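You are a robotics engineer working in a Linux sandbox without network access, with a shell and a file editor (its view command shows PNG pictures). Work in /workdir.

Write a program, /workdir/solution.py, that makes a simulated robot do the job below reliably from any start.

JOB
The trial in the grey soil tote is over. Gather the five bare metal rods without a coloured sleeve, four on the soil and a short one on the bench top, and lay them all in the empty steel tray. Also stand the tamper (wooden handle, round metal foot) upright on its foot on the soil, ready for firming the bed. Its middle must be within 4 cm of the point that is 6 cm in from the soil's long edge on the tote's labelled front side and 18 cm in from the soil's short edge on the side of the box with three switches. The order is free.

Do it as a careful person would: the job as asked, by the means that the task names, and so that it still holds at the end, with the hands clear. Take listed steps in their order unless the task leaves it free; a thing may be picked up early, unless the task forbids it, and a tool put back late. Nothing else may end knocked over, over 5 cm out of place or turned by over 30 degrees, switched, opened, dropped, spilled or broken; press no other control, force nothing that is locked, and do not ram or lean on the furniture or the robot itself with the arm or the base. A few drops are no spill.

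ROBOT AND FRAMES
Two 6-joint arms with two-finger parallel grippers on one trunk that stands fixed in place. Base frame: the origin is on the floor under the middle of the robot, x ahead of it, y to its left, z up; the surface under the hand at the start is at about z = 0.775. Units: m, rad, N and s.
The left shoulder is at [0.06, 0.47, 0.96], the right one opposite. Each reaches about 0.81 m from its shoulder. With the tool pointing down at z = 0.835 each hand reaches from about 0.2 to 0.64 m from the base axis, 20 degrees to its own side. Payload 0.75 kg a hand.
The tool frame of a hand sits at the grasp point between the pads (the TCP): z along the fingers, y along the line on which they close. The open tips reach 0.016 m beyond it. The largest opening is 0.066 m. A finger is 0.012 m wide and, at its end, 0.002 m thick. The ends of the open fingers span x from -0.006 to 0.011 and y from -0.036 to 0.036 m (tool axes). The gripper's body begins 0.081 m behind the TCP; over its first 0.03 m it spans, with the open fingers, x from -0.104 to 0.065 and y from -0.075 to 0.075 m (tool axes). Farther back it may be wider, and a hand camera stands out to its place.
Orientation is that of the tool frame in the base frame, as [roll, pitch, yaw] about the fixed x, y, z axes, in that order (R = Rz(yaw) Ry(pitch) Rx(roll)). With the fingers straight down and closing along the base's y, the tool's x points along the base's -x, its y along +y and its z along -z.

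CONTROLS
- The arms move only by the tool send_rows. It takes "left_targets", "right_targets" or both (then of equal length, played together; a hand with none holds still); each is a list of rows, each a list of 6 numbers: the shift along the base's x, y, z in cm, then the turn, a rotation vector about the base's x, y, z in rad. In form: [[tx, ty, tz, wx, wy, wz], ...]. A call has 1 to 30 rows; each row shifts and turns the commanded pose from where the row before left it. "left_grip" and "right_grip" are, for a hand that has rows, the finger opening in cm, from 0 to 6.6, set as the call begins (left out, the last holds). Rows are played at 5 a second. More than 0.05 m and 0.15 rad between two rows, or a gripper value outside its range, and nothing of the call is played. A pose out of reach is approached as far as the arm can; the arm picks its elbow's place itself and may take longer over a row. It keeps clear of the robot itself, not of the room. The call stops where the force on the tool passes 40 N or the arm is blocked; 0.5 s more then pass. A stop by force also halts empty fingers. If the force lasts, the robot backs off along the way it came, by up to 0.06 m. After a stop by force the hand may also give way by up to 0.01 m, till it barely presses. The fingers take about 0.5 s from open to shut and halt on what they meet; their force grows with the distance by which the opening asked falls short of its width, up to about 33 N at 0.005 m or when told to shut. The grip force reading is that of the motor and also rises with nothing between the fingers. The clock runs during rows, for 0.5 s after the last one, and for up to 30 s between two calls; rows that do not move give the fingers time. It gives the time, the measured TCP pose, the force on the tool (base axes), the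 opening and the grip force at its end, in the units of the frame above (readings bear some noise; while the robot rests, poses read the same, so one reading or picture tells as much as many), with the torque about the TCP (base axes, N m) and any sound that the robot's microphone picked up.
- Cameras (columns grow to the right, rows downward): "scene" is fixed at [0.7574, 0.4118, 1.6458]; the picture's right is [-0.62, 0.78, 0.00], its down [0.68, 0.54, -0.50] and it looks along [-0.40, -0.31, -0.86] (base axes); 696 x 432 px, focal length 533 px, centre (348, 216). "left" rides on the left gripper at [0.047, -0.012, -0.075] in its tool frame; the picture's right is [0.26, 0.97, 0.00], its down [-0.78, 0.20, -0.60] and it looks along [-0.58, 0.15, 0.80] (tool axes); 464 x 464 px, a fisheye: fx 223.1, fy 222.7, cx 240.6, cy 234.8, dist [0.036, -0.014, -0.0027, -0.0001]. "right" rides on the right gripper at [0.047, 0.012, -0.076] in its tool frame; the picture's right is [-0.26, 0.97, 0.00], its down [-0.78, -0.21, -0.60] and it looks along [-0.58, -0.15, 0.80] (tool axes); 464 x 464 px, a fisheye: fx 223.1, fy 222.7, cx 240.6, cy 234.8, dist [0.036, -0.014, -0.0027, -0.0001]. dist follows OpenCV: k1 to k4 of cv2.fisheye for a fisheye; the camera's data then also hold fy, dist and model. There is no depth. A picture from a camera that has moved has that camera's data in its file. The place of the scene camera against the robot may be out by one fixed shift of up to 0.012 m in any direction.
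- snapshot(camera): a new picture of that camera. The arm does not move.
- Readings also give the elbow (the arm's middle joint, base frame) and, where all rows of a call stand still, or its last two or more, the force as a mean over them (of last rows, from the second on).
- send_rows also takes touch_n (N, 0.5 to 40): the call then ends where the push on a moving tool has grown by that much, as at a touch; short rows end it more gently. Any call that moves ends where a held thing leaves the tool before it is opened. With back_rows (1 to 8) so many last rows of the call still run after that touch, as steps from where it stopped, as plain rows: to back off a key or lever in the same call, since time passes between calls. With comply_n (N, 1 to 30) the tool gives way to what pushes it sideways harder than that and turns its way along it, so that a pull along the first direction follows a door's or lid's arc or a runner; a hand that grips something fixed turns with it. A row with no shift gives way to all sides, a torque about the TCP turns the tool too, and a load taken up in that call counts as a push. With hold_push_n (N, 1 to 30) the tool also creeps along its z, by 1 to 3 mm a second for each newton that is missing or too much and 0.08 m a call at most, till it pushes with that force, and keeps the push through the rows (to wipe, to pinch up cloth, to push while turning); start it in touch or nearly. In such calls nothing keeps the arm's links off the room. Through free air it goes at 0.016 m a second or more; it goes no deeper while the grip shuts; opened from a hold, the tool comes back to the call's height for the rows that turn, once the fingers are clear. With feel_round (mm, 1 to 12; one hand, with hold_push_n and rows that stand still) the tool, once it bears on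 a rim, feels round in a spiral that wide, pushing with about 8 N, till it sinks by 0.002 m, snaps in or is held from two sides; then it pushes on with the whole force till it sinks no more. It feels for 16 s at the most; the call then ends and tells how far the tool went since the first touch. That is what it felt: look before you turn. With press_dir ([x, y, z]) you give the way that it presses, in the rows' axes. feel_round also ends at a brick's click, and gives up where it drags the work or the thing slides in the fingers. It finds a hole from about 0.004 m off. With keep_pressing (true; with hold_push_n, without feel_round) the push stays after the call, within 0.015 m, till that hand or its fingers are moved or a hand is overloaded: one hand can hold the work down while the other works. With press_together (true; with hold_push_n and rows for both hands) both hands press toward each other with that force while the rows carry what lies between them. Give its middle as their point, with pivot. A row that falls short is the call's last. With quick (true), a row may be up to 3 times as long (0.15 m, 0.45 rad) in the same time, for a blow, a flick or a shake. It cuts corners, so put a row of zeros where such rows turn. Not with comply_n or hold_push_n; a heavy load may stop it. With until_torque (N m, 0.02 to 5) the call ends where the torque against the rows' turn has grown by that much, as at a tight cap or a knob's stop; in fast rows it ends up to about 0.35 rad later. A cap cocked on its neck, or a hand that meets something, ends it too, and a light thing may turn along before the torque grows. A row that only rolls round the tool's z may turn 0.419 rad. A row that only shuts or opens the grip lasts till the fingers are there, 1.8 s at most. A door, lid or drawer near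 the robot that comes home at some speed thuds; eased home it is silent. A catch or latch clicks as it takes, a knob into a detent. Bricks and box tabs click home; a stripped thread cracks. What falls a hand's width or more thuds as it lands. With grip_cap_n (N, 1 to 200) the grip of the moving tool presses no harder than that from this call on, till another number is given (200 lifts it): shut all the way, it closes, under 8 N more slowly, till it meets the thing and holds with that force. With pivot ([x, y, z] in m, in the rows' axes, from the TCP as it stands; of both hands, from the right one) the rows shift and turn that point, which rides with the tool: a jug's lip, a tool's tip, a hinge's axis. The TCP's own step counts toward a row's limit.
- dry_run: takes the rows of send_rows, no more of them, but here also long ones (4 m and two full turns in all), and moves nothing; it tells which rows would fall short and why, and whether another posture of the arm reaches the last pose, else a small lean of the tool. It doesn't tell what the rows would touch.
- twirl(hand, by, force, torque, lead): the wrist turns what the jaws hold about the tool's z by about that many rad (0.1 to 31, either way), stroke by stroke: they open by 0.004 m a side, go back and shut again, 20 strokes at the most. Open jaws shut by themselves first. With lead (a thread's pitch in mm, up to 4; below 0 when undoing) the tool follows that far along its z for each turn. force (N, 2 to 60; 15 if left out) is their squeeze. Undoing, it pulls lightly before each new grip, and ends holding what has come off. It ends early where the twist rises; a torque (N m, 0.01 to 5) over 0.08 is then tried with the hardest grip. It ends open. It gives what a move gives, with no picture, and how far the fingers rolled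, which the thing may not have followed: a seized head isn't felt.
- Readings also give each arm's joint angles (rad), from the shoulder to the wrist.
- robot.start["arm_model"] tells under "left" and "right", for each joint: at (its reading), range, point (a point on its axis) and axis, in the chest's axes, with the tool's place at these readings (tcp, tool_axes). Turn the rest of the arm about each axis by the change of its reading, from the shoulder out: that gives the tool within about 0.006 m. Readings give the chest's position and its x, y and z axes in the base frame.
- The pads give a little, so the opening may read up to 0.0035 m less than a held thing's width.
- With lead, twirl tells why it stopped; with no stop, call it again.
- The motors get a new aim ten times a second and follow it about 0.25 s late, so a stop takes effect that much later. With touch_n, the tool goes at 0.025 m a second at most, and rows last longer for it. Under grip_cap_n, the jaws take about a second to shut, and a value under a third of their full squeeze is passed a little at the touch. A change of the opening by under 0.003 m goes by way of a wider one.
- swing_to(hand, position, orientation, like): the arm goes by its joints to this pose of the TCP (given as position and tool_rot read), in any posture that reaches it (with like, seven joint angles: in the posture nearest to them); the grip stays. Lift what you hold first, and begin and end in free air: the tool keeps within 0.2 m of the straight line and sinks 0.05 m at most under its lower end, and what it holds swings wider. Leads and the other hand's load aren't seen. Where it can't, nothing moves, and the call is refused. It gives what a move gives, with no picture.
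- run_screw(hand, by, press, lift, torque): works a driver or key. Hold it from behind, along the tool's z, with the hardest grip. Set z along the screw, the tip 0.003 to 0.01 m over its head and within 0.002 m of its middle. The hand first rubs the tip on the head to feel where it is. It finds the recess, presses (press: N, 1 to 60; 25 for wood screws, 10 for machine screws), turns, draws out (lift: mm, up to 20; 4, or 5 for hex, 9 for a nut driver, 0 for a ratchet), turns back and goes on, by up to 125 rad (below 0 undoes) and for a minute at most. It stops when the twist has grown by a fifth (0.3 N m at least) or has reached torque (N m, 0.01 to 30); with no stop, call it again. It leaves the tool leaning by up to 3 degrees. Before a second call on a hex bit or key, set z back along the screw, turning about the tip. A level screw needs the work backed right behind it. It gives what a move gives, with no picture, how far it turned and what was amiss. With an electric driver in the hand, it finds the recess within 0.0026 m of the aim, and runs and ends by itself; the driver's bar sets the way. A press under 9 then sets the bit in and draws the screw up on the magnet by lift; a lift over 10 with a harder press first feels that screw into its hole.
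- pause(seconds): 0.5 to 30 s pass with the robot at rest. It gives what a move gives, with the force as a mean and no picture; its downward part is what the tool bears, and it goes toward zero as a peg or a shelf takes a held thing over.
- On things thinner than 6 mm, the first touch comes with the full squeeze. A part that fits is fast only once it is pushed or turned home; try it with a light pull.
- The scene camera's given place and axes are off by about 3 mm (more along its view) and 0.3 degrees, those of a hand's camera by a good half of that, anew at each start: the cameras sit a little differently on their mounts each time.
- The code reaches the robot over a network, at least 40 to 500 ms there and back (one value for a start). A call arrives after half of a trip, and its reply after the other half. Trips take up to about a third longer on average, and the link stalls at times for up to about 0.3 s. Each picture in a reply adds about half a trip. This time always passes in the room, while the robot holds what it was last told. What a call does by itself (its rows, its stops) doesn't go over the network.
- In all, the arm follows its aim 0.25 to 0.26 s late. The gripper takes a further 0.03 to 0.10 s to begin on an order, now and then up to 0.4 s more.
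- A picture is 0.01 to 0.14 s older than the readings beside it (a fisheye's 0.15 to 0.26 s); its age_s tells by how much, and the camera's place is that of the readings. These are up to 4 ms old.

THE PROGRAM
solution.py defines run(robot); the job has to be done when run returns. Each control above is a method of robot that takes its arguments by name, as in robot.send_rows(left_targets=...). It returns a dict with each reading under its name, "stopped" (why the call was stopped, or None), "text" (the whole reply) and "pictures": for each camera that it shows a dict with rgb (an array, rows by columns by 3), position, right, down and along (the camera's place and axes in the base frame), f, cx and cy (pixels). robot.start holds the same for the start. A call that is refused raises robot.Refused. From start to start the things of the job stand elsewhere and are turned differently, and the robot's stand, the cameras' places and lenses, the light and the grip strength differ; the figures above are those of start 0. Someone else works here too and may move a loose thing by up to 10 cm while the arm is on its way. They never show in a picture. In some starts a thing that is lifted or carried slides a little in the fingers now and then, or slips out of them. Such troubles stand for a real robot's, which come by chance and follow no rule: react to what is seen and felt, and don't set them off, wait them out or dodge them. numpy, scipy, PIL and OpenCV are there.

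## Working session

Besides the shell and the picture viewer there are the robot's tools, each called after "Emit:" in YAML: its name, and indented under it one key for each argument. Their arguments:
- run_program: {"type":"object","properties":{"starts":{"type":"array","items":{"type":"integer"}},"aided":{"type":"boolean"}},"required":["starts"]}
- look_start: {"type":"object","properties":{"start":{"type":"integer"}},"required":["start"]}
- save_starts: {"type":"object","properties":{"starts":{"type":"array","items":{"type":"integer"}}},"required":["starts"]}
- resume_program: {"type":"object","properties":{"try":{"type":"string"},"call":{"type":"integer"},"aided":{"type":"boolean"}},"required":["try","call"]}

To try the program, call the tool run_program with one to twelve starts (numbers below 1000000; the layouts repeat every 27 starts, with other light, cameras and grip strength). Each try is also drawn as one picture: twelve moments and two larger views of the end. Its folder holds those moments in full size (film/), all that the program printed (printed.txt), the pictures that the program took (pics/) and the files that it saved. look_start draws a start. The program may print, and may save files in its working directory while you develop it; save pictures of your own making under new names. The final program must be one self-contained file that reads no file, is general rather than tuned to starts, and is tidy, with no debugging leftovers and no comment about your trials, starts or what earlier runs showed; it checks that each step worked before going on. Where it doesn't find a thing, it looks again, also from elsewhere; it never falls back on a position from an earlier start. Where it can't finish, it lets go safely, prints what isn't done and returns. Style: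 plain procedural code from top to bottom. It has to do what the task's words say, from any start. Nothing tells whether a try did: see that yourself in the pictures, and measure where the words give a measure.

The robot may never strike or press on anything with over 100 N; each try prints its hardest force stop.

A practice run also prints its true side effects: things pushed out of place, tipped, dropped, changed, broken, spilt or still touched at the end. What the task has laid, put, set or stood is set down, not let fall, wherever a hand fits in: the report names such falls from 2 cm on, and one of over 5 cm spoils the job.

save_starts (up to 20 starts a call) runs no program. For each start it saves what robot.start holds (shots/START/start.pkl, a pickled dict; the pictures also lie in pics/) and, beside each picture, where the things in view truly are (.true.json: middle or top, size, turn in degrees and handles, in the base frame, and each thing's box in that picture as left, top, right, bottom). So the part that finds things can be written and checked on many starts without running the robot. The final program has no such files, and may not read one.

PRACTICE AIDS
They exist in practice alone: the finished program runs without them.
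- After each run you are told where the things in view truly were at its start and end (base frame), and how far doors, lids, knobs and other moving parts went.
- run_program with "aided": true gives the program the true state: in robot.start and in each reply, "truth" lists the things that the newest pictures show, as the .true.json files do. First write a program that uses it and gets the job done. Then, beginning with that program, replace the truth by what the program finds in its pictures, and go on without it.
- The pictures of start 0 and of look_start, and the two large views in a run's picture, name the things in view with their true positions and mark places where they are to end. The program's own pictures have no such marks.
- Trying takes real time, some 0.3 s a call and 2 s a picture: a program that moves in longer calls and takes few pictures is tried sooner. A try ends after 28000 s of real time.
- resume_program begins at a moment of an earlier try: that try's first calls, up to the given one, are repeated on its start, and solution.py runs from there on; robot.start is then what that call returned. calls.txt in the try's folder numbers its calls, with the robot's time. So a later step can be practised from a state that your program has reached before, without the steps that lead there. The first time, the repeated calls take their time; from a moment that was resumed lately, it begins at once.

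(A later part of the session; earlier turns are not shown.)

```bash
cd /workdir; cat -n src/f_arm.py; cat src/x_dev.py
```

```text
     1	
     2	
     3	# ---------------------------------------------------------------- the arms
     4	
     5	def tool_axes(poses):
     6	    return Rotation.from_euler('ZXY', poses[..., 3:] * [1, 1, -1]).as_matrix() * [-1, 1, -1]
     7	
     8	
     9	def bearing(arm, points):
    10	    offset = points[..., :2] - SHOULDER[arm['side']][:2]
    11	    return np.arctan2(offset[..., 1], offset[..., 0])
    12	
    13	
    14	def within_turn(arm, points, yaw):
    15	    """The same yaw, counted the way that the wrist can turn to it."""
    16	    return bearing(arm, points) + wrap(yaw - bearing(arm, points))
    17	
    18	
    19	def posture(arm, poses):
    20	    """For true poses: the distance from shoulder to wrist, and the wrist's three joint angles."""
    21	    axes = tool_axes(poses)
    22	    wrist = poses[..., :3] - HAND_LENGTH * axes[..., 2] - arm['wrist_offset']
    23	    to_wrist = wrist - SHOULDER[arm['side']]
    24	    reach = np.linalg.norm(to_wrist, axis=-1)
    25	    at_wrist = np.arccos(np.clip((reach ** 2 + FOREARM ** 2 - UPPER_ARM ** 2) / (2 * reach * FOREARM), -1, 1))
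    26	    dip = at_wrist - np.arcsin(to_wrist[..., 2] / reach)
    27	    forearm = Rotation.from_euler('yz', np.stack([dip, bearing(arm, wrist)], -1)).as_matrix()
    28	    hand = np.swapaxes(forearm, -1, -2) @ axes
    29	    return (reach, np.arctan2(hand[..., 1, 2], -hand[..., 2, 2]), np.arccos(np.clip(hand[..., 0, 2], -1, 1)),
    30	            np.arctan2(hand[..., 0, 1], -hand[..., 0, 0]))
    31	
    32	
    33	def strain(arm, poses):
    34	    """How awkward poses are for the arm: 0 when easy, over 1 when not to be relied on."""
    35	    reach, swivel, bend, spin = posture(arm, poses)
    36	    limits = [(reach - EASY_REACH) / (FULL_REACH - EASY_REACH), (0.325 - reach) / 0.06, (np.abs(swivel) - 1.6) / 0.6,
    37	              (0.55 - bend) / 0.25, (bend - 1.95) / 0.15, (np.abs(spin) - 2.6) / 0.3]
    38	    return np.clip(np.maximum.reduce(limits), 0, None)
    39	
    40	
    41	def take_readings(arm, reply):
    42	    """Note a reply's readings, and the hand's true pose by the shift and the wrist's slack that were last seen."""
    43	    side = arm['side']
    44	    position = np.array(reply[side + '_position'], float)
    45	    read_axes = Rotation.from_euler('xyz', reply[side + '_tool_rot']).as_matrix()
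    46	    forearm = unit(position - HAND_LENGTH * read_axes[:, 2] - reply[side + '_elbow'])
    47	    hinges = np.c_[forearm, unit(np.cross(forearm, read_axes[:, 2])), read_axes[:, 2]]
    48	    axes = Rotation.from_rotvec(hinges @ arm['slack']).as_matrix() @ read_axes
    49	    yaw, roll, pitch = Rotation.from_matrix(axes * [-1, 1, -1]).as_euler('ZXY') * [1, 1, -1]
    50	    arm.update(read_position=position, read_axes=read_axes, hinges=hinges,
    51	               pose=np.r_[position + arm['offset'], within_turn(arm, position, yaw), roll, pitch],
    52	               wrist_offset=arm['offset'] - HAND_LENGTH * (axes - read_axes)[:, 2],
    53	               gap=reply[side + '_finger_gap'], bearing_force=reply[side + '_contact_force'][2])
    54	
    55	
    56	def between(start, goal, shares):
    57	    """Poses on the way from one pose to another.  The hand's lean changes evenly in the room, whatever its yaw does."""
    58	    poses = start + shares[:, None] * (goal - start)
    59	    if np.abs(poses[:, 5]).max() < 1.1:
    60	        ends = tool_axes(np.array([start, goal]))[..., 2]
    61	        pointing = ends[0] + shares[:, None] * (ends[1] - ends[0])
    62	        poses[:, 4] = np.arctan2((pointing[:, :2] * across(poses[:, 3])).sum(-1), -pointing[:, 2])
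    63	        poses[:, 5] = np.arcsin((unit(pointing)[:, :2] * heading(poses[:, 3])).sum(-1))
    64	    return poses
    65	
    66	
    67	def steps_of(poses):
    68	    """The shifts and turns from each pose to the next."""
    69	    axes = tool_axes(poses)
    70	    return np.diff(poses[:, :3], axis=0), Rotation.from_matrix(axes[1:] @ np.swapaxes(axes[:-1], 1, 2)).as_rotvec()
    71	
    72	
    73	def rows_through(poses, pace):
    74	    """Rows that lead through these poses at about pace metres a row, easing in and out."""
    75	    path = np.vstack([poses[:1]] + [between(a, b, np.linspace(0.05, 1, 20)) for a, b in zip(poses, poses[1:])])
    76	    shifts, turns = [np.linalg.norm(steps, axis=1) for steps in steps_of(path)]
    77	    effort = np.r_[0, np.cumsum(np.maximum(shifts / pace, turns / min(0.12, 5 * pace)) + 1e-9)]
    78	    share = np.linspace(0, 1, int(effort[-1]) + 2)
    79	    moments = effort[-1] * (0.7 * share + 0.15 * (1 - np.cos(np.pi * share)))
    80	    shifts, turns = steps_of(np.array([np.interp(moments, effort, column) for column in path.T]).T)
    81	    return np.c_[100 * shifts, turns].tolist()
    82	
    83	
    84	def play(robot, arm, rows, grip=None, **options):
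    85	    """Send rows.  Tells whether they all ran, with the load still in the hand."""
    86	    if grip is not None:
    87	        options[arm['side'] + '_grip'] = 100 * float(np.clip(grip, 0, WIDE_OPEN))
    88	    if dev_drop(robot, arm, rows, options): return False  # DEV
    89	    for first in range(0, len(rows), 30):
    90	        try:
    91	            reply = robot.send_rows(**{arm['side'] + '_targets': rows[first:first + 30]}, **options)
    92	        except robot.Refused as refusal:
    93	            print('A move was refused:', refusal)
    94	            return False
    95	        take_readings(arm, reply)
    96	        dev_move(arm, reply, rows, options)  # DEV
    97	        if arm['load'] and (arm['gap'] < 0.006 or 'left the tool' in str(reply['stopped'])):
    98	            print('The load slipped out of the fingers.')
    99	            arm.update(load=[], slipped=True)
   100	            return False
   101	        if reply['stopped']:
   102	            return False
   103	    return True
   104	
   105	
   106	def glide(robot, arm, goals, pace=0.03, grip=None):
   107	    """Move from where the hand is through these poses.  Tells whether it ran to the end."""
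   108	    return play(robot, arm, rows_through(np.array([arm['pose'], *goals]), pace) + [STILL], grip)
   109	
   110	
   111	def set_fingers(robot, arm, gap):
   112	    """Open or shut the fingers.  A stop by force halts them and takes the strain off the arm, so they get a second go."""
   113	    return any(play(robot, arm, [STILL] * 2, gap) for _ in range(2))
   114	
   115	
   116	def settle(robot, arm, goal, level, height, grip=None):
   117	    """Move to a pose and make up for what the soft joints leave undone.  Tells whether the hand got there."""
   118	    stops = 0
   119	    for _ in range(5):
   120	        miss = goal - arm['pose']
   121	        if (np.linalg.norm(miss[:2]) < level and abs(miss[2]) < height and np.abs(miss[3:]).max() < 0.03 + 4 * level
   122	                and (grip is None or abs(arm['gap'] - grip) < 0.003)):
   123	            return True
   124	        stops += not glide(robot, arm, [goal], 0.018, grip)
   125	        if stops > 1 or arm['slipped']:
   126	            return False
   127	    miss = goal - arm['pose']
   128	    return np.linalg.norm(miss[:2]) < level + 0.004 and abs(miss[2]) < height + 0.01
   129	
   130	
   131	def travel(robot, arm, world, goal, grip=None, may_lean=1.0):
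   132	    """Go over everything to a pose in free air, making sure of the height first.  Tells whether the hand got there."""
   133	    pace = 0.025 if arm['load'] else 0.035
   134	    for _ in range(3):
   135	        way = plan_way(arm, world, goal, may_lean)
   136	        done, going = 0, True
   137	        for stop in (0, np.argmax(way[:, 2] > way[:, 2].max() - 0.01)):
   138	            if going and stop >= done and way[stop, 2] > arm['pose'][2] + 0.01:
   139	                going = glide(robot, arm, way[done:stop + 1], pace) and settle(robot, arm, way[stop], 0.02, 0.015)
   140	                done = stop + 1
   141	        if going and glide(robot, arm, [*way[done:], goal], pace, grip) and settle(robot, arm, goal, 0.012, 0.015):
   142	            return True
   143	        if arm['slipped']:
   144	            break
   145	    return False
   146	
   147	
   148	def sink(robot, arm, goal):
   149	    """Go down to a pose, or till the fingertips bear on something.  Gives how far above the pose the hand stays."""
   150	    for _ in range(3):
   151	        before = arm['pose'][2]
   152	        ran = glide(robot, arm, [goal], 0.01)
   153	        if not ran or arm['pose'][2] < goal[2] + 0.004 or arm['bearing_force'] > 9 or before - arm['pose'][2] < 0.002:
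   154	            break
   155	    return arm['pose'][2] - goal[2]
   156	
   157	
   158	def touch_down(robot, arm, z):
   159	    """Let the hand sink gently till it bears on something, at about height z if nothing is in the way."""
   160	    for _ in range(3):
   161	        before = arm['pose'][2]
   162	        count = int(np.clip((before - z) / 0.003, 0, 20)) + 6
   163	        if not play(robot, arm, [STILL] * count, hold_push_n=6, press_dir=[0, 0, -1]):
   164	            return False
   165	        if arm['pose'][2] < z + 0.002 or before - arm['pose'][2] < 0.002:
   166	            break
   167	    return True
   168	
   169	
   170	def hand_picture(robot, arm, world):
   171	    """Look through the hand's camera and learn from the picture where the hand truly is."""
   172	    reply = robot.pause(seconds=PICTURE_AGE)
   173	    take_readings(arm, reply)
   174	    picture = prepared(robot.snapshot(camera=arm['side'])['pictures'][arm['side']], arm['cast'])
   175	    eye, hand_axes = (picture['position'] - arm['read_position']) @ arm['read_axes'], tool_axes(arm['pose'])
   176	    picture.update(position=arm['pose'][:3] + hand_axes @ eye, axes=picture['axes'] @ arm['read_axes'] @ hand_axes.T,
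   177	                   hand_axes=hand_axes, eye_in_hand=eye, gap=arm['gap'], located=False)
   178	    for centre, radius in arm['load']:
   179	        pixel = project(picture, arm['pose'][:3] + hand_axes @ centre)
   180	        size = 1.15 * picture['f'] * np.arcsin(min((radius + 0.003) / np.linalg.norm(centre - eye), 1))
   181	        cv2.circle(picture['lit'], tuple(int(value) for value in pixel), int(size), 0, -1)
   182	    found = register(picture, world['scene'], world['tote'], 0.025 if arm['located'] else 0.06)
   183	    if found is not None:
   184	        picture = dict(found, located=True)
   185	        turn = Rotation.from_matrix(picture['hand_axes'] @ arm['read_axes'].T).as_rotvec()
   186	        arm.update(offset=picture['position'] - picture['hand_axes'] @ eye - arm['read_position'],
   187	                   slack=np.linalg.solve(arm['hinges'], turn), located=True)
   188	        take_readings(arm, reply)
   189	    dev_look(arm, picture, world, found is not None)  # DEV
   190	    return picture


DROPS = {}  # DEV
DEV = dict(truth={}, count=0, prefill=True)  # DEV
def log(*words):  # DEV
    with open('log.txt', 'a') as file: print(*words, file=file)  # DEV
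def dev_start(robot):  # DEV
    np.set_printoptions(suppress=True, linewidth=250)  # DEV
    if 'left' not in (robot.start.get('pictures') or {}) or 'right' not in robot.start['pictures']:  # DEV
        robot.start['pictures'] = {side: robot.snapshot(camera=side)['pictures'][side] for side in ('left', 'right')}  # DEV
    dev_truth(robot.start)  # DEV
    rng = np.random.default_rng(int(robot.start['pictures']['left']['rgb'].sum()))  # DEV
    DEV['drop'] = {k: int(rng.integers(*v)) for k, v in DROPS.items()} if robot.start['time'] < 1 else {}  # DEV
    log('drops', DEV['drop'])  # DEV
def dev_truth(reply):  # DEV
    for t in reply.get('truth') or []:  # DEV
        if 'centre' in t and 'yaw' in t and 'tilt' in t and 'sleeved' not in t['name']:  # DEV
            now = np.r_[np.array(t['centre']) * 1000, t['yaw'], t['tilt']]  # DEV
            if t['name'] not in DEV['truth'] or np.abs(now - DEV['truth'][t['name']]).max() > 2.5:  # DEV
                DEV['truth'][t['name']] = now  # DEV
                log('          TRUE', t['name'], now)  # DEV
def dev_rod(r):  # DEV
    return '(%.0f %.0f %.0f L%.0f w%.0f s%.2f %s g%.3f)' % (r['place'][0] * 1000, r['place'][1] * 1000, np.degrees(wrap(r['place'][2])), r['length'] * 1000, r.get('width', 0) * 1000, r.get('strength', 0), ''.join('yn'[not e] for e in r.get('ends_seen', [])), r.get('ground', 0))  # DEV
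def dev_tamper(t):  # DEV
    return None if t is None else '(%s %s)' % (np.round(t['foot'] * 1000), np.round(t['axis'], 2))  # DEV
def dev_move(arm, reply, rows, options):  # DEV
    p = arm['pose']  # DEV
    log('  %5.1f %s n%d' % (reply['time'], arm['side'][0], len(rows)), np.round(p[:3] * 1000).astype(int), np.round(np.degrees(p[3:])).astype(int), 'L%.3f' % posture(arm, p)[0], 'F', np.round(reply[arm['side'] + '_contact_force']).astype(int), 'g%.1f' % (arm['gap'] * 1000), 'HP' if 'hold_push_n' in options else '', ('STOP ' + reply['stopped'][11:70]) if reply['stopped'] else '', [l for l in reply['text'].split('\n') if l and not l.startswith(('left', 'right', 'time', 'chest', 'stop'))] or '')  # DEV
    dev_truth(reply)  # DEV
def dev_look(arm, picture, world, ok):  # DEV
    import pickle  # DEV
    DEV['count'] += 1  # DEV
    log('      look%d' % DEV['count'], 'off', np.round(arm['offset'] * 1000, 1), 'slack', np.round(np.degrees(arm['slack']), 1), DEV.get('reg'), '' if ok else 'NOT LOCATED')  # DEV
    keep = {k: v for k, v in picture.items() if k not in ('redness', 'brown', 'wood', 'log', 'lit')}  # DEV
    pickle.dump(dict(picture=keep, lit=picture['lit'] > 0.5, cast=arm['cast'], load=arm['load'], pose=arm['pose'], ok=ok, truth=dict(DEV['truth']), world={k: v for k, v in world.items() if k != 'scene'}), open('look%02d.pkl' % DEV['count'], 'wb'))  # DEV
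def dev_drop(robot, arm, rows, options):  # DEV
    if not arm['load'] or 'hold_push_n' in options: return False  # DEV
    kind = 'tamper' if len(arm['load']) > 12 else 'rod'  # DEV
    if DEV['drop'].get(kind) is None: return False  # DEV
    if DEV['drop'][kind] >= len(rows):  # DEV
        DEV['drop'][kind] -= len(rows); return False  # DEV
    n = DEV['drop'].pop(kind)  # DEV
    if n: play(robot, arm, rows[:n])  # DEV
    log('DROP', kind)  # DEV
    arm.update(load=[], slipped=True)  # DEV
    play(robot, arm, rows[n:n + 2], 0.066)  # DEV
    return True  # DEV
def dev_resume(robot, world):  # DEV
    if robot.start['time'] > 1 and DEV.get('prefill'):  # DEV
        scene = scene_picture(robot)  # DEV
        see_tray(world, scene)  # DEV
        world['laid'] = [dict(rod, seen=True) for rod in find_laid_rods(scene, world)]  # DEV
        world['laid'] += [dict(place=NOWHERE.copy(), length=0.1, seen=True)] * 0  # DEV
```

```bash
cd /workdir; cat -n src/g_plan.py
```

```text
     1	
     2	
     3	# ---------------------------------------------------------------- choosing poses
     4	
     5	def wires(corners, ends):
     6	    """Points on the edges of a prism in tool axes: corners (x, z), and for each corner its two ends in y."""
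     7	    faces = [np.c_[np.array(corners)[:, 0], np.broadcast_to(y, len(corners)), np.array(corners)[:, 1]] for y in ends]
     8	    pairs = [pair for face in faces for pair in zip(face, np.roll(face, 1, axis=0))] + list(zip(*faces))
     9	    return np.vstack([np.linspace(a, b, 1 + int(np.linalg.norm(b - a) / 0.008), endpoint=False) for a, b in pairs])
    10	
    11	
    12	def finger_points(gap):
    13	    thickness = np.interp(np.array(FINGER)[:, 1], [-0.064, 0.016], [0.038, 0.003])
    14	    return np.vstack([wires(FINGER, (side * gap / 2, side * (gap / 2 + thickness))) for side in (-1, 1)])
    15	
    16	
    17	def body_points():
    18	    return np.vstack([wires(corners, (-half, half)) for corners, half in HAND_PARTS])
    19	
    20	
    21	def placed(poses, points):
    22	    return poses[:, None, :3] + points @ np.swapaxes(tool_axes(poses), 1, 2)
    23	
    24	
    25	def beside_or_over(level, height):
    26	    """Distance from a column, given the level distance from its side and the height over its top."""
    27	    return np.hypot(np.maximum(level, 0), np.maximum(height, 0)) + np.minimum(np.maximum(level, height), 0)
    28	
    29	
    30	def room_at(points, world):
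    31	    """Least distance of each set of points from the tote's walls, the tray's rim, the tamper and the robot's body."""
    32	    z = points[..., 2]
    33	    wall = np.maximum(outside(points, world['tote'], TOTE_RIM), -outside(points, world['tote'], TOTE_MOUTH))
    34	    rim = np.abs(outside(points, world['tray'], TRAY_RIM) + 0.003) - 0.003
    35	    room = np.minimum.reduce([beside_or_over(wall, z - RIM), beside_or_over(rim, z - TRAY_TOP),
    36	                              beside_or_over(points[..., 0] - PLINTH_FRONT, z - PLINTH_TOP)])
    37	    if world['tamper'] is not None:
    38	        for centre, radius in tamper_balls(world['tamper'])[::2]:
    39	            level = np.linalg.norm(points[..., :2] - centre[:2], axis=-1)
    40	            room = np.minimum(room, beside_or_over(level - radius, z - centre[2] - radius - 0.008))
    41	    return room.min(-1)
    42	
    43	
    44	def ground_under(points, world):
    45	    in_tote = outside(points, world['tote'], TOTE_MOUTH) < 0
    46	    return np.where(in_tote, SOIL, np.where(outside(points, world['tray'], TRAY_RIM) < 0, TRAY_FLOOR, BENCH))
    47	
    48	
    49	def crowding(poses, world, gap):
    50	    """How tight the room is for the hand at these poses: 0 when free, over 1 when it may touch something."""
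    51	    body, fingers = placed(poses, body_points()), placed(poses, finger_points(gap))
    52	    body_room = np.minimum(room_at(body, world), (body[..., 2] - ground_under(body, world)).min(-1) - 0.006)
    53	    return np.clip(np.maximum((0.02 - body_room) / 0.016, 1 - room_at(fingers, world) / 0.012), 0, None)
    54	
    55	
    56	def grid(*axes):
    57	    return [values.ravel() for values in np.meshgrid(*axes, indexing='ij')]
    58	
    59	
    60	def penalty(level):
    61	    """Cost of a strain or a crowding: slight while well under 1, forbidding beyond."""
    62	    return np.clip(level, 0, None) ** 2 + FORBIDDEN * (level > 1)
    63	
    64	
    65	def cheapest(poses, costs, world, gap):
    66	    """The best of the poses and its cost.  Their crowding is worked out for the promising ones only."""
    67	    order = np.argsort(costs)
    68	    best, best_cost = order[0], np.inf
    69	    for first in range(0, len(order), 200):
    70	        chosen = order[first:first + 200]
    71	        if costs[chosen[0]] >= min(best_cost, FORBIDDEN):
    72	            break
    73	        totals = costs[chosen] + penalty(crowding(poses[chosen], world, gap))
    74	        if totals.min() < best_cost:
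    75	            best, best_cost = chosen[np.argmin(totals)], totals.min()
    76	    return poses[best], best_cost
    77	
    78	
    79	def above(poses, height):
    80	    return poses + [0, 0, height, 0, 0, 0]
    81	
    82	
    83	def drawn_back(pose, height):
    84	    """The pose this much higher from which the open fingers come down without sweeping along the line they close on."""
    85	    closing = tool_axes(pose)[:, 1]
    86	    way = UP - closing[2] * closing
    87	    return pose + np.r_[height * way / way[2], 0, 0, 0]
    88	
    89	
    90	def reach_cost(arm, poses, lift):
    91	    return penalty(np.maximum(strain(arm, poses), strain(arm, above(poses, lift))))
    92	
    93	
    94	def raised(arm, pose, z, may_lean):
    95	    """The pose above this one at height z, leaning as much more as the arm needs to get there."""
    96	    roll, pitch = grid(np.linspace(-0.45, 0.45, 19) * may_lean, np.linspace(-0.4, 0.4, 17) * may_lean)
    97	    poses = np.r_[pose[:2], z, pose[3:]] + np.c_[np.zeros((len(roll), 4)), roll, pitch]
    98	    return poses[np.argmin(strain(arm, poses) ** 2 + roll ** 2 + 1.5 * pitch ** 2)]
    99	
   100	
   101	def poses_at_rod(arm, spots, ground, yaw, roll, pitch):
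   102	    """Poses with the pads round a rod's axis at these spots and the lowest fingertip on the ground."""
   103	    poses = np.c_[spots, np.zeros(len(spots)), within_turn(arm, spots, yaw), roll, pitch]
   104	    poses[:, :2] -= (tool_axes(poses) @ PAD)[:, :2]
   105	    tips = np.array([[x, y, z] for x, z in FINGER if z > 0 for y in (-0.012, 0.012)])
   106	    poses[:, 2] = ground - placed(poses, tips)[..., 2].min(-1)
   107	    return poses
   108	
   109	
   110	def rod_lines(middles, yaw, length):
   111	    return middles[:, None] + np.linspace(-0.5, 0.5, 9)[:, None] * length * heading(yaw)[:, None]
   112	
   113	
   114	def spacing(lines, rods):
   115	    """Least level distance of each set of points from the axes of these rods."""
   116	    return np.min([rod_distance(lines, rod).min(-1) for rod in rods] + [np.ones(len(lines))], axis=0)
   117	
   118	
   119	def misses_near(world, side, spot):
   120	    """The grasps with which a hand has failed at this spot."""
   121	    return [grasp for hand, place, grasp in world['misses'] if hand == side and np.linalg.norm(place[:2] - spot[:2]) < 0.025]
   122	
   123	
   124	def tried_cost(arm, world, spot, poses):
   125	    """The cost of poses for being like those that have failed at this spot."""
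   126	    return sum(2 * np.exp(-(((poses[:, 3:] - grasp[3:]) / 0.15) ** 2).sum(1)) for grasp in misses_near(world, arm['side'], spot))
   127	
   128	
   129	def neighbours(world, rod):
   130	    return [other for other in world['loose'] + world['laid'] if not same_rod(other, rod)]
   131	
   132	
   133	def plan_rod_grasp(arm, world, rod, opening, near=None):
   134	    """The pose in which to grip a rod, near its middle and clear of its head, and the cost of that pose."""
   135	    flip, shift, roll, lean = grid([0, 1], np.linspace(-0.012, 0.036, 13), np.linspace(-0.45, 0.45, 11),
   136	                                   np.linspace(-0.9, 0.9, 37))
   137	    spots = rod['place'][:2] + shift[:, None] * heading(rod['place'][2])
   138	    poses = poses_at_rod(arm, spots, rod['ground'], rod['place'][2] + np.pi * flip, roll, np.where(flip, -lean, lean))
   139	    clear_of_head = 0.06 - rod['length'] / 2 + 0.016 * np.tan(np.clip(lean, 0, None))
   140	    tips = spots[:, None] + np.array([[-0.5], [0.5]]) * opening * across(rod['place'][2])
   141	    costs = (1.5 * reach_cost(arm, poses, 0.06) + lean ** 2 + 5 * roll ** 2 + (shift / 0.03) ** 2
   142	             + (np.maximum(clear_of_head - shift, 0) / 0.008) ** 2 + 0.03 * (poses[:, 3] - bearing(arm, spots)) ** 2
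   143	             + 2 * np.clip((0.014 - spacing(tips, neighbours(world, rod))) / 0.008, 0, 1.2) ** 2
   144	             + tried_cost(arm, world, rod['place'], poses))
   145	    if near is not None:
   146	        costs += 3 * (np.abs(poses[:, 3] - near[3]) > 1)
   147	    return cheapest(poses, costs, world, opening)
   148	
   149	
   150	def bench_spots(world):
   151	    """Free spots on the bench in front of the tote, and the cost of leaving a thing there for the left hand."""
   152	    back, aside = grid(np.arange(0.1, 0.28, 0.03), np.arange(-0.27, 0.31, 0.03))
   153	    spots = to_world(np.c_[-TOTE_RIM[0] - back, aside], world['tote'])
   154	    room = np.minimum.reduce([outside(spots, world['tray'], TRAY_RIM), to_local(spots, world['edge'])[:, 0],
   155	                              spacing(spots[:, None], world['loose'])])
   156	    for centre, radius in tamper_balls(world['tamper']) if world['tamper'] else []:
   157	        room = np.minimum(room, np.linalg.norm(spots - centre[:2], axis=1) - radius - 0.02)
   158	    far = np.linalg.norm(spots - SHOULDER['left'][:2], axis=1)
   159	    costs = DETOUR + np.clip((far - 0.52) / 0.07, 0, None) ** 2 + np.clip((0.11 - room) / 0.04, 0, None) ** 2
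   160	    return spots[room > 0.065], costs[room > 0.065]
   161	
   162	
   163	def tray_spots(world, length):
   164	    """Middles and yaws with which a rod fits into the tray, and their costs.  The tray fills from its near end."""
   165	    tray = world['tray']
   166	    quarter, along, aside = grid(range(4), np.linspace(-0.108, 0.108, 55), np.linspace(-0.06, 0.06, 9))
   167	    middles, yaw = to_world(np.c_[along, aside], tray), tray[2] + quarter * np.pi / 2
   168	    lines = rod_lines(middles, yaw, length)
   169	    fill = np.sign(heading(tray[2]) @ [0.5, -1])
   170	    costs = (penalty((0.026 + outside(lines, tray, TRAY_BASE).max(-1)) / 0.018)
   171	             + 3 * np.clip((0.048 - spacing(lines, world['laid'] + world['loose'])) / 0.026, 0, 1.2) ** 2
   172	             + 4 * (0.11 + fill * along)
   173	             + np.where(quarter % 2, (aside / 0.03) ** 2 + 0.5 * (wrap(along, 0.048) / 0.024) ** 2, 2))
   174	    return [values[costs < FORBIDDEN] for values in (middles, yaw, costs)]
   175	
   176	
   177	def plan_lay(arm, world, held):
   178	    """The pose in which to lay the held rod into the tray or, failing that, on the bench, and the cost of that pose."""
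   179	    spots, detour = bench_spots(world)
   180	    spot, quarter = grid(np.arange(len(spots)), range(4))
   181	    plans, regrip = [], DETOUR * (arm['side'] == 'left')
   182	    for ground, (middles, yaw, fit) in ((TRAY_FLOOR, tray_spots(world, held['length'])),
   183	                                        (BENCH, (spots[spot], quarter * np.pi / 2 - 0.8, detour[spot] + regrip))):
   184	        if len(middles) and not any(cost < DETOUR + regrip for _, cost in plans):
   185	            k, roll, ease = grid(np.arange(len(middles)), np.linspace(-0.3, 0.3, 5), [0, 0.1, 0.2, 0.3])
   186	            poses = poses_at_rod(arm, middles[k] + held['shift'] * heading(yaw[k]), ground, yaw[k], roll,
   187	                                 held['pitch'] - np.sign(held['pitch']) * ease)
   188	            costs = (fit[k] + reach_cost(arm, poses, 0.1) + 3 * roll ** 2 + 8 * ease ** 2
   189	                     + 0.08 * (poses[:, 3] - bearing(arm, poses)) ** 2)
   190	            plans.append(cheapest(poses, costs, world, ROD_OPENING + 0.006))
   191	    return min(plans, key=lambda plan: plan[1])
   192	
   193	
   194	def tamper_goal(world):
   195	    return np.r_[to_world(TAMPER_GOAL, world['tote']), SOIL]
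   196	
   197	
   198	def plan_standing(arm, world, foot, pitch):
   199	    """The pose in which to stand the held tamper at its goal or, failing that, on the bench, and the cost of that pose.
   200	
   201	    foot is the place of its foot in tool axes, pitch the hand's pitch with which it hangs upright.
   202	    """
   203	    spots, detour = bench_spots(world)
   204	    feet, fit = np.vstack([tamper_goal(world), np.c_[spots, np.full(len(spots), BENCH)]]), np.r_[0, detour]
   205	    k, turn, ease = grid(np.arange(len(feet)), np.linspace(-2.7, 2.7, 37), [0, 0.12, 0.24])
   206	    poses = np.c_[feet[k], bearing(arm, feet[k]) + turn, 0 * turn, pitch - np.sign(pitch) * ease]
   207	    poses[:, :3] += FOOT_RADIUS * np.sin(ease)[:, None] * UP - tool_axes(poses) @ foot
   208	    return cheapest(poses, fit[k] + reach_cost(arm, poses, 0.08) + 0.2 * turn ** 2 + 30 * ease ** 2, world, WIDE_OPEN)
   209	
   210	
   211	def plan_handle_grasp(arm, world):
   212	    """The pose in which to grip the tamper's handle so that it can then be stood up, and the cost of that pose."""
   213	    tamper, rest = world['tamper'], dict(world, tamper=None)
   214	    if tamper['lying']:
   215	        way, height, roll, lean = grid([1, -1], HANDLE_GRIP - np.array([0, 0.017, 0.034]), np.linspace(-0.4, 0.4, 9),
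   216	                                       np.linspace(0.2, 1.1, 10))
   217	        yaw = within_turn(arm, tamper['foot'], np.arctan2(way * tamper['axis'][1], way * tamper['axis'][0]))
   218	        pitch, upright, costs = -way * lean, way * (LYING_SLANT - lean), 3 * roll ** 2
   219	    else:
   220	        height, turn, pitch = grid([HANDLE_GRIP], np.linspace(-1.2, 1.2, 17), np.linspace(0.2, 1.2, 11))
   221	        yaw, roll, upright, costs = bearing(arm, tamper['foot']) + turn, 0 * turn, pitch, turn ** 2
   222	    poses = np.c_[tamper['foot'] + height[:, None] * tamper['axis'], yaw, roll, pitch]
   223	    poses[:, :3] -= tool_axes(poses) @ HANDLE_PAD
   224	    poses[:, 2] += np.maximum(tamper['ground'] - placed(poses, finger_points(0.04))[..., 2].min(-1), 0)
   225	    costs = (costs + 1.5 * reach_cost(arm, poses, 0.07) + 0.5 * pitch ** 2 + tried_cost(arm, world, tamper['foot'], poses)
   226	             + penalty(crowding(poses, rest, HANDLE_OPENING if tamper['lying'] else WIDE_OPEN)))
   227	    for length, angle in set(zip(height[costs < FORBIDDEN], upright[costs < FORBIDDEN])):
   228	        foot = HANDLE_PAD + length * np.array([np.sin(angle), 0, np.cos(angle)])
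   229	        costs[(height == length) & (upright == angle)] += plan_standing(arm, rest, foot, angle)[1]
   230	    return poses[np.argmin(costs)], costs.min()
   231	
   232	
   233	def poses_at_foot(arm, feet, axes, way, pitch):
   234	    """Poses with the pads on the two faces of a lying tamper's foot.  way tells if the tool's y runs up its axis."""
   235	    closing = way[:, None] * axes
   236	    yaw = within_turn(arm, feet, np.arctan2(-closing[:, 0], closing[:, 1]))
   237	    poses = np.c_[feet + FOOT_HEIGHT / 2 * axes, yaw, np.arcsin(closing[:, 2]), pitch]
   238	    poses[:, :3] -= tool_axes(poses) @ FOOT_PAD
   239	    return poses
   240	
   241	
   242	def plan_turning(arm, world, way):
   243	    """The pose in which to lay the tamper, held by its foot, on the bench, handle toward the left arm.  And its cost."""
   244	    spots, detour = bench_spots(world)
   245	    k, turn, pitch = grid(np.arange(len(spots)), np.linspace(-0.6, 0.6, 5), np.linspace(-0.9, 0.9, 7))
   246	    yaw = bearing(dict(side='left'), spots[k]) + np.pi + turn
   247	    feet, axes = tamper_places(np.c_[spots[k] + 0.035 * heading(yaw), yaw], BENCH, True)
   248	    poses = poses_at_foot(arm, feet, axes, way + 0 * turn, pitch)
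   249	    return cheapest(poses, detour[k] + reach_cost(arm, poses, 0.08) + 2 * turn ** 2 + pitch ** 2, world, HANDLE_OPENING)
   250	
   251	
   252	def plan_foot_grasp(arm, world):
   253	    """The pose in which to take a lying tamper by its foot, to lay it where its handle can be gripped.  And its cost."""
   254	    tamper, rest = world['tamper'], dict(world, tamper=None)
   255	    way, pitch = grid([1, -1], np.linspace(-1, 1, 21))
   256	    poses = poses_at_foot(arm, *[np.tile(tamper[part], (len(way), 1)) for part in ('foot', 'axis')], way, pitch)
   257	    costs = (3 + 1.5 * reach_cost(arm, poses, 0.07) + pitch ** 2 + tried_cost(arm, world, tamper['foot'], poses)
   258	             + np.where(way > 0, plan_turning(arm, world, 1)[1], plan_turning(arm, world, -1)[1]))
   259	    return cheapest(poses, costs, rest, HANDLE_OPENING)
   260	
   261	
   262	def plan_tamper_grasp(arm, world):
   263	    plans = [plan_handle_grasp(arm, world)]
   264	    if world['tamper']['lying'] and plans[0][1] > DETOUR:
   265	        plans.append(plan_foot_grasp(arm, world))
   266	    return min(plans, key=lambda plan: plan[1])
   267	
   268	
   269	def plan_tamper_rest(arm, world, held):
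   270	    """The pose in which to set the held tamper down, and its cost."""
   271	    if held['by_foot']:
   272	        return plan_turning(arm, world, np.sign(held['axis'][1]))
   273	    return plan_standing(arm, world, held['foot'], np.arctan2(-held['axis'][0], -held['axis'][2]))
   274	
   275	
   276	def plan_way(arm, world, goal, may_lean):
   277	    """Poses along the lowest way to a goal on which the hand and its load pass well over everything."""
   278	    points = np.vstack([body_points()[::3], finger_points(WIDE_OPEN)[::3]]
   279	                       + [centre + radius * np.vstack([np.eye(3), -np.eye(3)]) for centre, radius in arm['load']])
   280	    length = np.linalg.norm((goal - arm['pose'])[:2]) + 0.1 * np.linalg.norm((goal - arm['pose'])[3:])
   281	    shares = np.linspace(0, 1, 2 + int(length / 0.035))
   282	    line = between(arm['pose'], goal, shares)
   283	    slopes = np.maximum(length * (np.abs(shares[:, None] - shares) - shares[1]), 0)
   284	    way = line
   285	    for _ in range(12):
   286	        way = np.array([raised(arm, pose, z, may_lean) for pose, z in zip(line, way[:, 2])])
   287	        hand = placed(way, points)
   288	        room = np.minimum(room_at(hand, world), (hand[..., 2] - ground_under(hand, world)).min(-1) - 0.01)
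   289	        if room.min() > HEADROOM - 0.004:
   290	            break
   291	        wanted = np.where(room < HEADROOM, way[:, 2] + np.minimum(HEADROOM + 0.004 - room, 0.04), 0)
   292	        way[:, 2] = np.maximum(way[:, 2], (wanted - slopes).max(axis=1))
   293	    return way
   294	
   295	
   296	def view_pose(arm, spot, z, yaws):
   297	    """A pose from which the hand's camera looks down on a spot, as nearly from above it as the arm gets with ease."""
   298	    yaw, back = grid(yaws, np.linspace(0, 0.4, 21))
   299	    spots = spot[:2] + 0.04 * heading(yaw) - back[:, None] * heading(bearing(arm, spot))
   300	    poses = np.c_[spots, 0 * yaw + z, within_turn(arm, spots, yaw), 0 * yaw, 0 * yaw - 0.1]
   301	    return poses[np.argmin(4 * strain(arm, poses) ** 2 + (back / 0.06) ** 2 + 0.3 * np.abs(poses[:, 3]))]
```

```bash
cd /workdir; cat -n src/h_job.py | sed -n 1,250p
```

```text
     1	
     2	
     3	# ---------------------------------------------------------------- looking round
     4	
     5	def merged(old, new):
     6	    """A rod by its newer sighting, with the ends that this one doesn't show taken from the older."""
     7	    place, ends_seen = new['place'].copy(), list(new['ends_seen'])
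     8	    if not all(ends_seen) and np.cos(place[2] - old['place'][2]) < 0 and old['length'] > new['length']:
     9	        place[2] += np.pi
    10	        ends_seen.reverse()
    11	    was = to_local(old['place'], place)[0] + np.array([-0.5, 0.5]) * old['length']
    12	    ends = np.array([-0.5, 0.5]) * new['length']
    13	    ends = np.where(ends_seen, ends, [min(ends[0], was[0]), max(ends[1], was[1])])
    14	    place[:2] += ends.mean() * heading(place[2])
    15	    return dict(new, place=place, length=ends[1] - ends[0], ends_seen=ends_seen,
    16	                strength=max(old['strength'], new['strength']))
    17	
    18	
    19	def mismatch(one, other):
    20	    """How far apart two sightings of a rod are: under 1 if it may just have rolled a little."""
    21	    turn = wrap(one['place'][2] - other['place'][2], np.pi)
    22	    return np.linalg.norm(np.r_[to_local(one['place'], other['place']), turn] / [0.07, 0.03, 0.35])
    23	
    24	
    25	def same_rod(one, other):
    26	    return (min(rod_distance(one['place'], other), rod_distance(other['place'], one)) < 0.012
    27	            and abs(wrap(one['place'][2] - other['place'][2], np.pi)) < 0.25)
    28	
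    29	
    30	def sure(rod):
    31	    """Whether a sighting is long and clear enough to be nothing but a rod."""
    32	    return rod['length'] > 0.075 and rod['strength'] > 0.68
    33	
    34	
    35	def rods_missing(world):
    36	    return ROD_COUNT - sum(rod['seen'] for rod in world['laid']) - sum(sure(rod) for rod in world['loose'])
    37	
    38	
    39	def see_tray(world, picture):
    40	    """Bring the place of the tray and of what lies in it up to date.  Tells whether the picture shows the tray."""
    41	    old = world['tray']
    42	    tray, quality = find_tray(picture, world['tote'], old) if old is not NOWHERE else (old, 0)
    43	    if quality < 0.4:
    44	        tray, quality = max((tray, quality), find_tray(picture, world['tote']), key=lambda found: found[1])
    45	    log('   tray', np.round(tray, 3), round(quality, 2))  # DEV
    46	    tray[2] = old[2] + wrap(tray[2] - old[2], np.pi)
    47	    moved = np.linalg.norm(tray[:2] - old[:2]) > 0.025 or abs(tray[2] - old[2]) > 0.15
    48	    if quality < (0.36 if moved and old is not NOWHERE else 0.3):
    49	        return False
    50	    if moved or picture['located'] and 'hand_axes' in picture:
    51	        world['tray'] = tray
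    52	        for rod in world['laid'] + [rod for rod in world['loose'] if rod['ground'] == TRAY_FLOOR]:
    53	            rod['place'] = np.r_[to_world(to_local(rod['place'], old), tray), rod['place'][2] + tray[2] - old[2]]
    54	    return True
    55	
    56	
    57	def see_laid_rods(world, picture):
    58	    """Follow the laid rods to where they have rolled.  Gives the other rods in the tray, which nobody set down there."""
    59	    found, laid = find_laid_rods(picture, world), world['laid']
    60	    misses = np.array([[mismatch(old, new) for new in found] for old in laid]).reshape(len(laid), len(found))
    61	    pairs = {i: j for i, j in zip(*linear_sum_assignment(np.minimum(misses, 1))) if misses[i, j] < 1}
    62	    others = [j for j, rod in enumerate(found) if j not in pairs.values() and rod['strength'] > 0.62]
    63	    if len(others) <= len(laid) - len(pairs):
    64	        pairs.update(zip([i for i in range(len(laid)) if i not in pairs], others))
    65	    for i, j in pairs.items():
    66	        laid[i]['seen'] = True
    67	        if picture['located'] and found[j]['strength'] > 0.55:
    68	            laid[i]['place'] = found[j]['place']
    69	    log('   in tray', [dev_rod(rod) for rod in found], [rod['seen'] for rod in laid])  # DEV
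    70	    return [found[j] for j in others if j not in pairs.values()]
    71	
    72	
    73	def add_loose(world, rod, located):
    74	    log('   rod', dev_rod(rod))  # DEV
    75	    known = [other for other in world['loose'] if same_rod(rod, other) or not located and mismatch(rod, other) < 1]
    76	    if not known:
    77	        world['loose'].append(rod)
    78	    elif located:
    79	        known[0].update(merged(known[0], rod))
    80	
    81	
    82	def search_areas(world, picture):
    83	    """The middle and the half sizes of the area on each ground in which a picture is searched."""
    84	    front = to_world(np.array([-TOTE_RIM[0] - 0.2, 0.0]), world['tote'])
    85	    if 'hand_axes' in picture:
    86	        return {SOIL: (world['tote'][:2], (0.2, 0.29)), BENCH: ((front[0], picture['position'][1]), (0.22, 0.3))}
    87	    return {SOIL: (world['tote'][:2], (0.2, 0.29)), BENCH: (front, (0.22, 0.44))}
    88	
    89	
    90	def see_tamper(world, picture, areas, least=FAINT_FIT):
    91	    """Bring the tamper's place up to date.  Tells whether the picture shows it at least that well in these areas."""
    92	    tamper = max((find_tamper(picture, world['tote'], ground, *area) for ground, area in areas.items()),
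    93	                 key=lambda found: found['quality'])
    94	    log('   tamper', dev_tamper(tamper), tamper['ground'], round(float(tamper['quality']), 2))  # DEV
    95	    if tamper['quality'] > least:
    96	        world['tamper'] = tamper
    97	    return tamper['quality'] > least
    98	
    99	
   100	def over_tray(world, picture):
   101	    """Whether a picture was taken from where it can look into the tray."""
   102	    return 'hand_axes' not in picture or np.linalg.norm(picture['position'][:2] - world['tray'][:2]) < 0.2
   103	
   104	
   105	def take_in(world, picture):
   106	    """Add what a picture shows of the things that are still sought."""
   107	    areas = search_areas(world, picture)
   108	    if ('tray' in world['sought'] or over_tray(world, picture)) and see_tray(world, picture):
   109	        world['sought'].discard('tray')
   110	    if 'tamper' in world['sought'] and see_tamper(world, picture, areas, world['best_fit']):
   111	        world['best_fit'] = world['tamper']['quality']
   112	        if world['best_fit'] > CLEAR_FIT:
   113	            world['sought'].remove('tamper')
   114	    for ground, area in areas.items():
   115	        for rod in find_rods(picture, world, ground, *area, 0.0015):
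   116	            if rod['strength'] > 0.45 and (all(rod['ends_seen']) or abs(to_local(rod['place'], world['tote'])[1]) < 0.4):
   117	                add_loose(world, rod, picture['located'])
   118	    if 'tray' not in world['sought'] and over_tray(world, picture):
   119	        for rod in see_laid_rods(world, picture):
   120	            if rods_missing(world) > 0:
   121	                add_loose(world, rod, picture['located'])
   122	
   123	
   124	def park(robot, arm, world):
   125	    if np.linalg.norm(arm['pose'][:3] - PARKED[arm['side']][:3]) > 0.05:
   126	        travel(robot, arm, world, PARKED[arm['side']], WIDE_OPEN)
   127	
   128	
   129	def free_hand(robot, arms, world, side):
   130	    """The arm of this side, with the other one out of its way."""
   131	    park(robot, arms['right' if side == 'left' else 'left'], world)
   132	    return arms[side]
   133	
   134	
   135	def look_at(robot, arm, world, spot, z=1.05, yaws=np.linspace(-1.5, 1.5, 13)):
   136	    travel(robot, arm, world, view_pose(arm, spot, z, yaws), None if arm['load'] else WIDE_OPEN)
   137	    return hand_picture(robot, arm, world)
   138	
   139	
   140	def scene_picture(robot):
   141	    raw = robot.snapshot(camera='scene')['pictures']['scene']
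   142	    return dict(prepared(raw, colour_cast(raw)), located=True)
   143	
   144	
   145	def survey(robot, arms, world):
   146	    """With the hands out of the way, find everything anew.  What the scene camera misses, the hands' cameras seek."""
   147	    for arm in arms.values():
   148	        park(robot, arm, world)
   149	    world.update(scene=scene_picture(robot), loose=[], sought={'tray', 'tamper'}, best_fit=FAINT_FIT)
   150	    for rod in world['laid']:
   151	        rod['seen'] = False
   152	    take_in(world, world['scene'])
   153	    lookouts = [(side, to_world(np.array(spot), world['tote'])) for side, spot in LOOKOUTS]
   154	    for side, spot in [('left', world['tray'])] * (world['tray'] is not NOWHERE) + lookouts:
   155	        if world['sought'] or rods_missing(world) > 0:
   156	            take_in(world, look_at(robot, free_hand(robot, arms, world, side), world, spot))
   157	    if world['best_fit'] > FAINT_FIT:
   158	        world['sought'].discard('tamper')
   159	    hidden = [rod for rod in world['laid'] if not rod['seen']][:max(rods_missing(world), 0)]
   160	    world['laid'] = [rod for rod in world['laid'] if rod['seen']] + hidden
   161	
   162	
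   163	# ---------------------------------------------------------------- picking up and setting down
   164	
   165	def pad_place(pose):
   166	    return pose[:2] + (tool_axes(pose) @ PAD)[:2]
   167	
   168	
   169	def close_on(robot, arm, grasp, hover, narrowest, widest):
   170	    """From above a pose, go down and grip.  Unless the fingers meet something that wide, they let go and rise again."""
   171	    gripped = False
   172	    if settle(robot, arm, drawn_back(grasp, hover), 0.002, 0.007) and sink(robot, arm, drawn_back(grasp, -0.003)) < 0.013:
   173	        opening = arm['gap']
   174	        log('   down', np.round(1000 * (arm['pose'] - grasp), 1))  # DEV
   175	        gripped = set_fingers(robot, arm, 0) and narrowest < arm['gap'] < widest
   176	        if not gripped:
   177	            set_fingers(robot, arm, opening)
   178	    if not gripped:
   179	        glide(robot, arm, [drawn_back(arm['pose'], 0.06)], 0.015)
   180	    return gripped
   181	
   182	
   183	def take_load(arm, balls):
   184	    axes = tool_axes(arm['pose'])
   185	    arm['load'] = [((centre - arm['pose'][:3]) @ axes, radius) for centre, radius in balls]
   186	
   187	
   188	def let_go(robot, arm, opening):
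   189	    """Take the pressure off, open the fingers by this much and draw them away."""
   190	    arm['load'] = []
   191	    play(robot, arm, [[0, 0, 0.3, 0, 0, 0]])
   192	    play(robot, arm, [[0, 0, 0.1, 0, 0, 0]] * 3, arm['gap'] + opening)
   193	    glide(robot, arm, [drawn_back(arm['pose'], 0.07)], 0.018)
   194	
   195	
   196	def set_down(robot, arm, pose, opening, slack):
   197	    """From above a pose, lower the load till it rests there and let go.  Tells whether that was done."""
   198	    if settle(robot, arm, above(pose, 0.03), 0.004, 0.008) and touch_down(robot, arm, pose[2]):
   199	        log('   down', np.round(1000 * (arm['pose'] - pose), 1))  # DEV
   200	        if arm['pose'][2] < pose[2] + slack:
   201	            let_go(robot, arm, opening)
   202	            return True
   203	    if arm['load']:
   204	        glide(robot, arm, [above(arm['pose'], 0.05)], 0.015)
   205	    return False
   206	
   207	
   208	def put_back(robot, arm, world, grasp):
   209	    """Set a load that can't be delivered down where it was taken from, or else right where the hand is."""
   210	    if arm['load'] and travel(robot, arm, world, above(grasp, 0.06), may_lean=0.5):
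   211	        set_down(robot, arm, grasp, 0.03, 0.05)
   212	    if arm['load']:
   213	        touch_down(robot, arm, BENCH)
   214	        let_go(robot, arm, 0.03)
   215	
   216	
   217	def whole(rod):
   218	    """The rod, with an end that was hidden put where a rod of the usual length would have it."""
   219	    extra = max(ROD_LENGTH - rod['length'], 0) * (not all(rod['ends_seen']))
   220	    shift = extra / 2 * (int(rod['ends_seen'][0]) - int(rod['ends_seen'][1]))
   221	    return dict(rod, place=rod['place'] + np.r_[shift * heading(rod['place'][2]), 0], length=rod['length'] + extra)
   222	
   223	
   224	def opening_for(world, rod):
   225	    """The fingers' opening for a rod: wider where its neighbours leave room."""
   226	    room = spacing(rod_lines(rod['place'][None, :2], rod['place'][2:], 0.06), neighbours(world, rod))[0]
   227	    return float(np.clip(2 * room - 0.06, ROD_OPENING, ROD_OPENING + 0.007))
   228	
   229	
   230	def see_rod_again(robot, arm, world, rod, grasp):
   231	    """Go near a rod and look at it.  Gives where it is now, or None."""
   232	    if rod['ground'] == TRAY_FLOOR:
   233	        picture = look_at(robot, arm, world, world['tray'], 1.0)
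   234	        if not see_tray(world, picture):
   235	            return None
   236	        found = [new for new in see_laid_rods(world, picture) if picture['located'] and mismatch(new, rod) < 1] + [rod]
   237	    elif travel(robot, arm, world, raised(arm, drawn_back(grasp, 0.095), grasp[2] + 0.095, 1.0), WIDE_OPEN):
   238	        picture = hand_picture(robot, arm, world)
   239	        found = find_rods(picture, world, rod['ground'], rod['place'][:2], (0.13, 0.13), 0.001)
   240	        found = [new for new in found if (sure(new) or mismatch(new, rod) < 1)
   241	                 and not any(mismatch(new, other) < mismatch(new, rod) for other in neighbours(world, rod))]
   242	        found.sort(key=lambda new: mismatch(new, rod))
   243	    else:
   244	        return None
   245	    log('   again', [dev_rod(r) for r in found])  # DEV
   246	    return (merged(rod, found[0]) if mismatch(found[0], rod) < 1 else found[0]) if found else None
   247	
   248	
   249	def pick_rod(robot, arm, world, rod, grasp):
   250	    """Grip a rod and lift it.  Gives how it lies in the hand, or None."""
```

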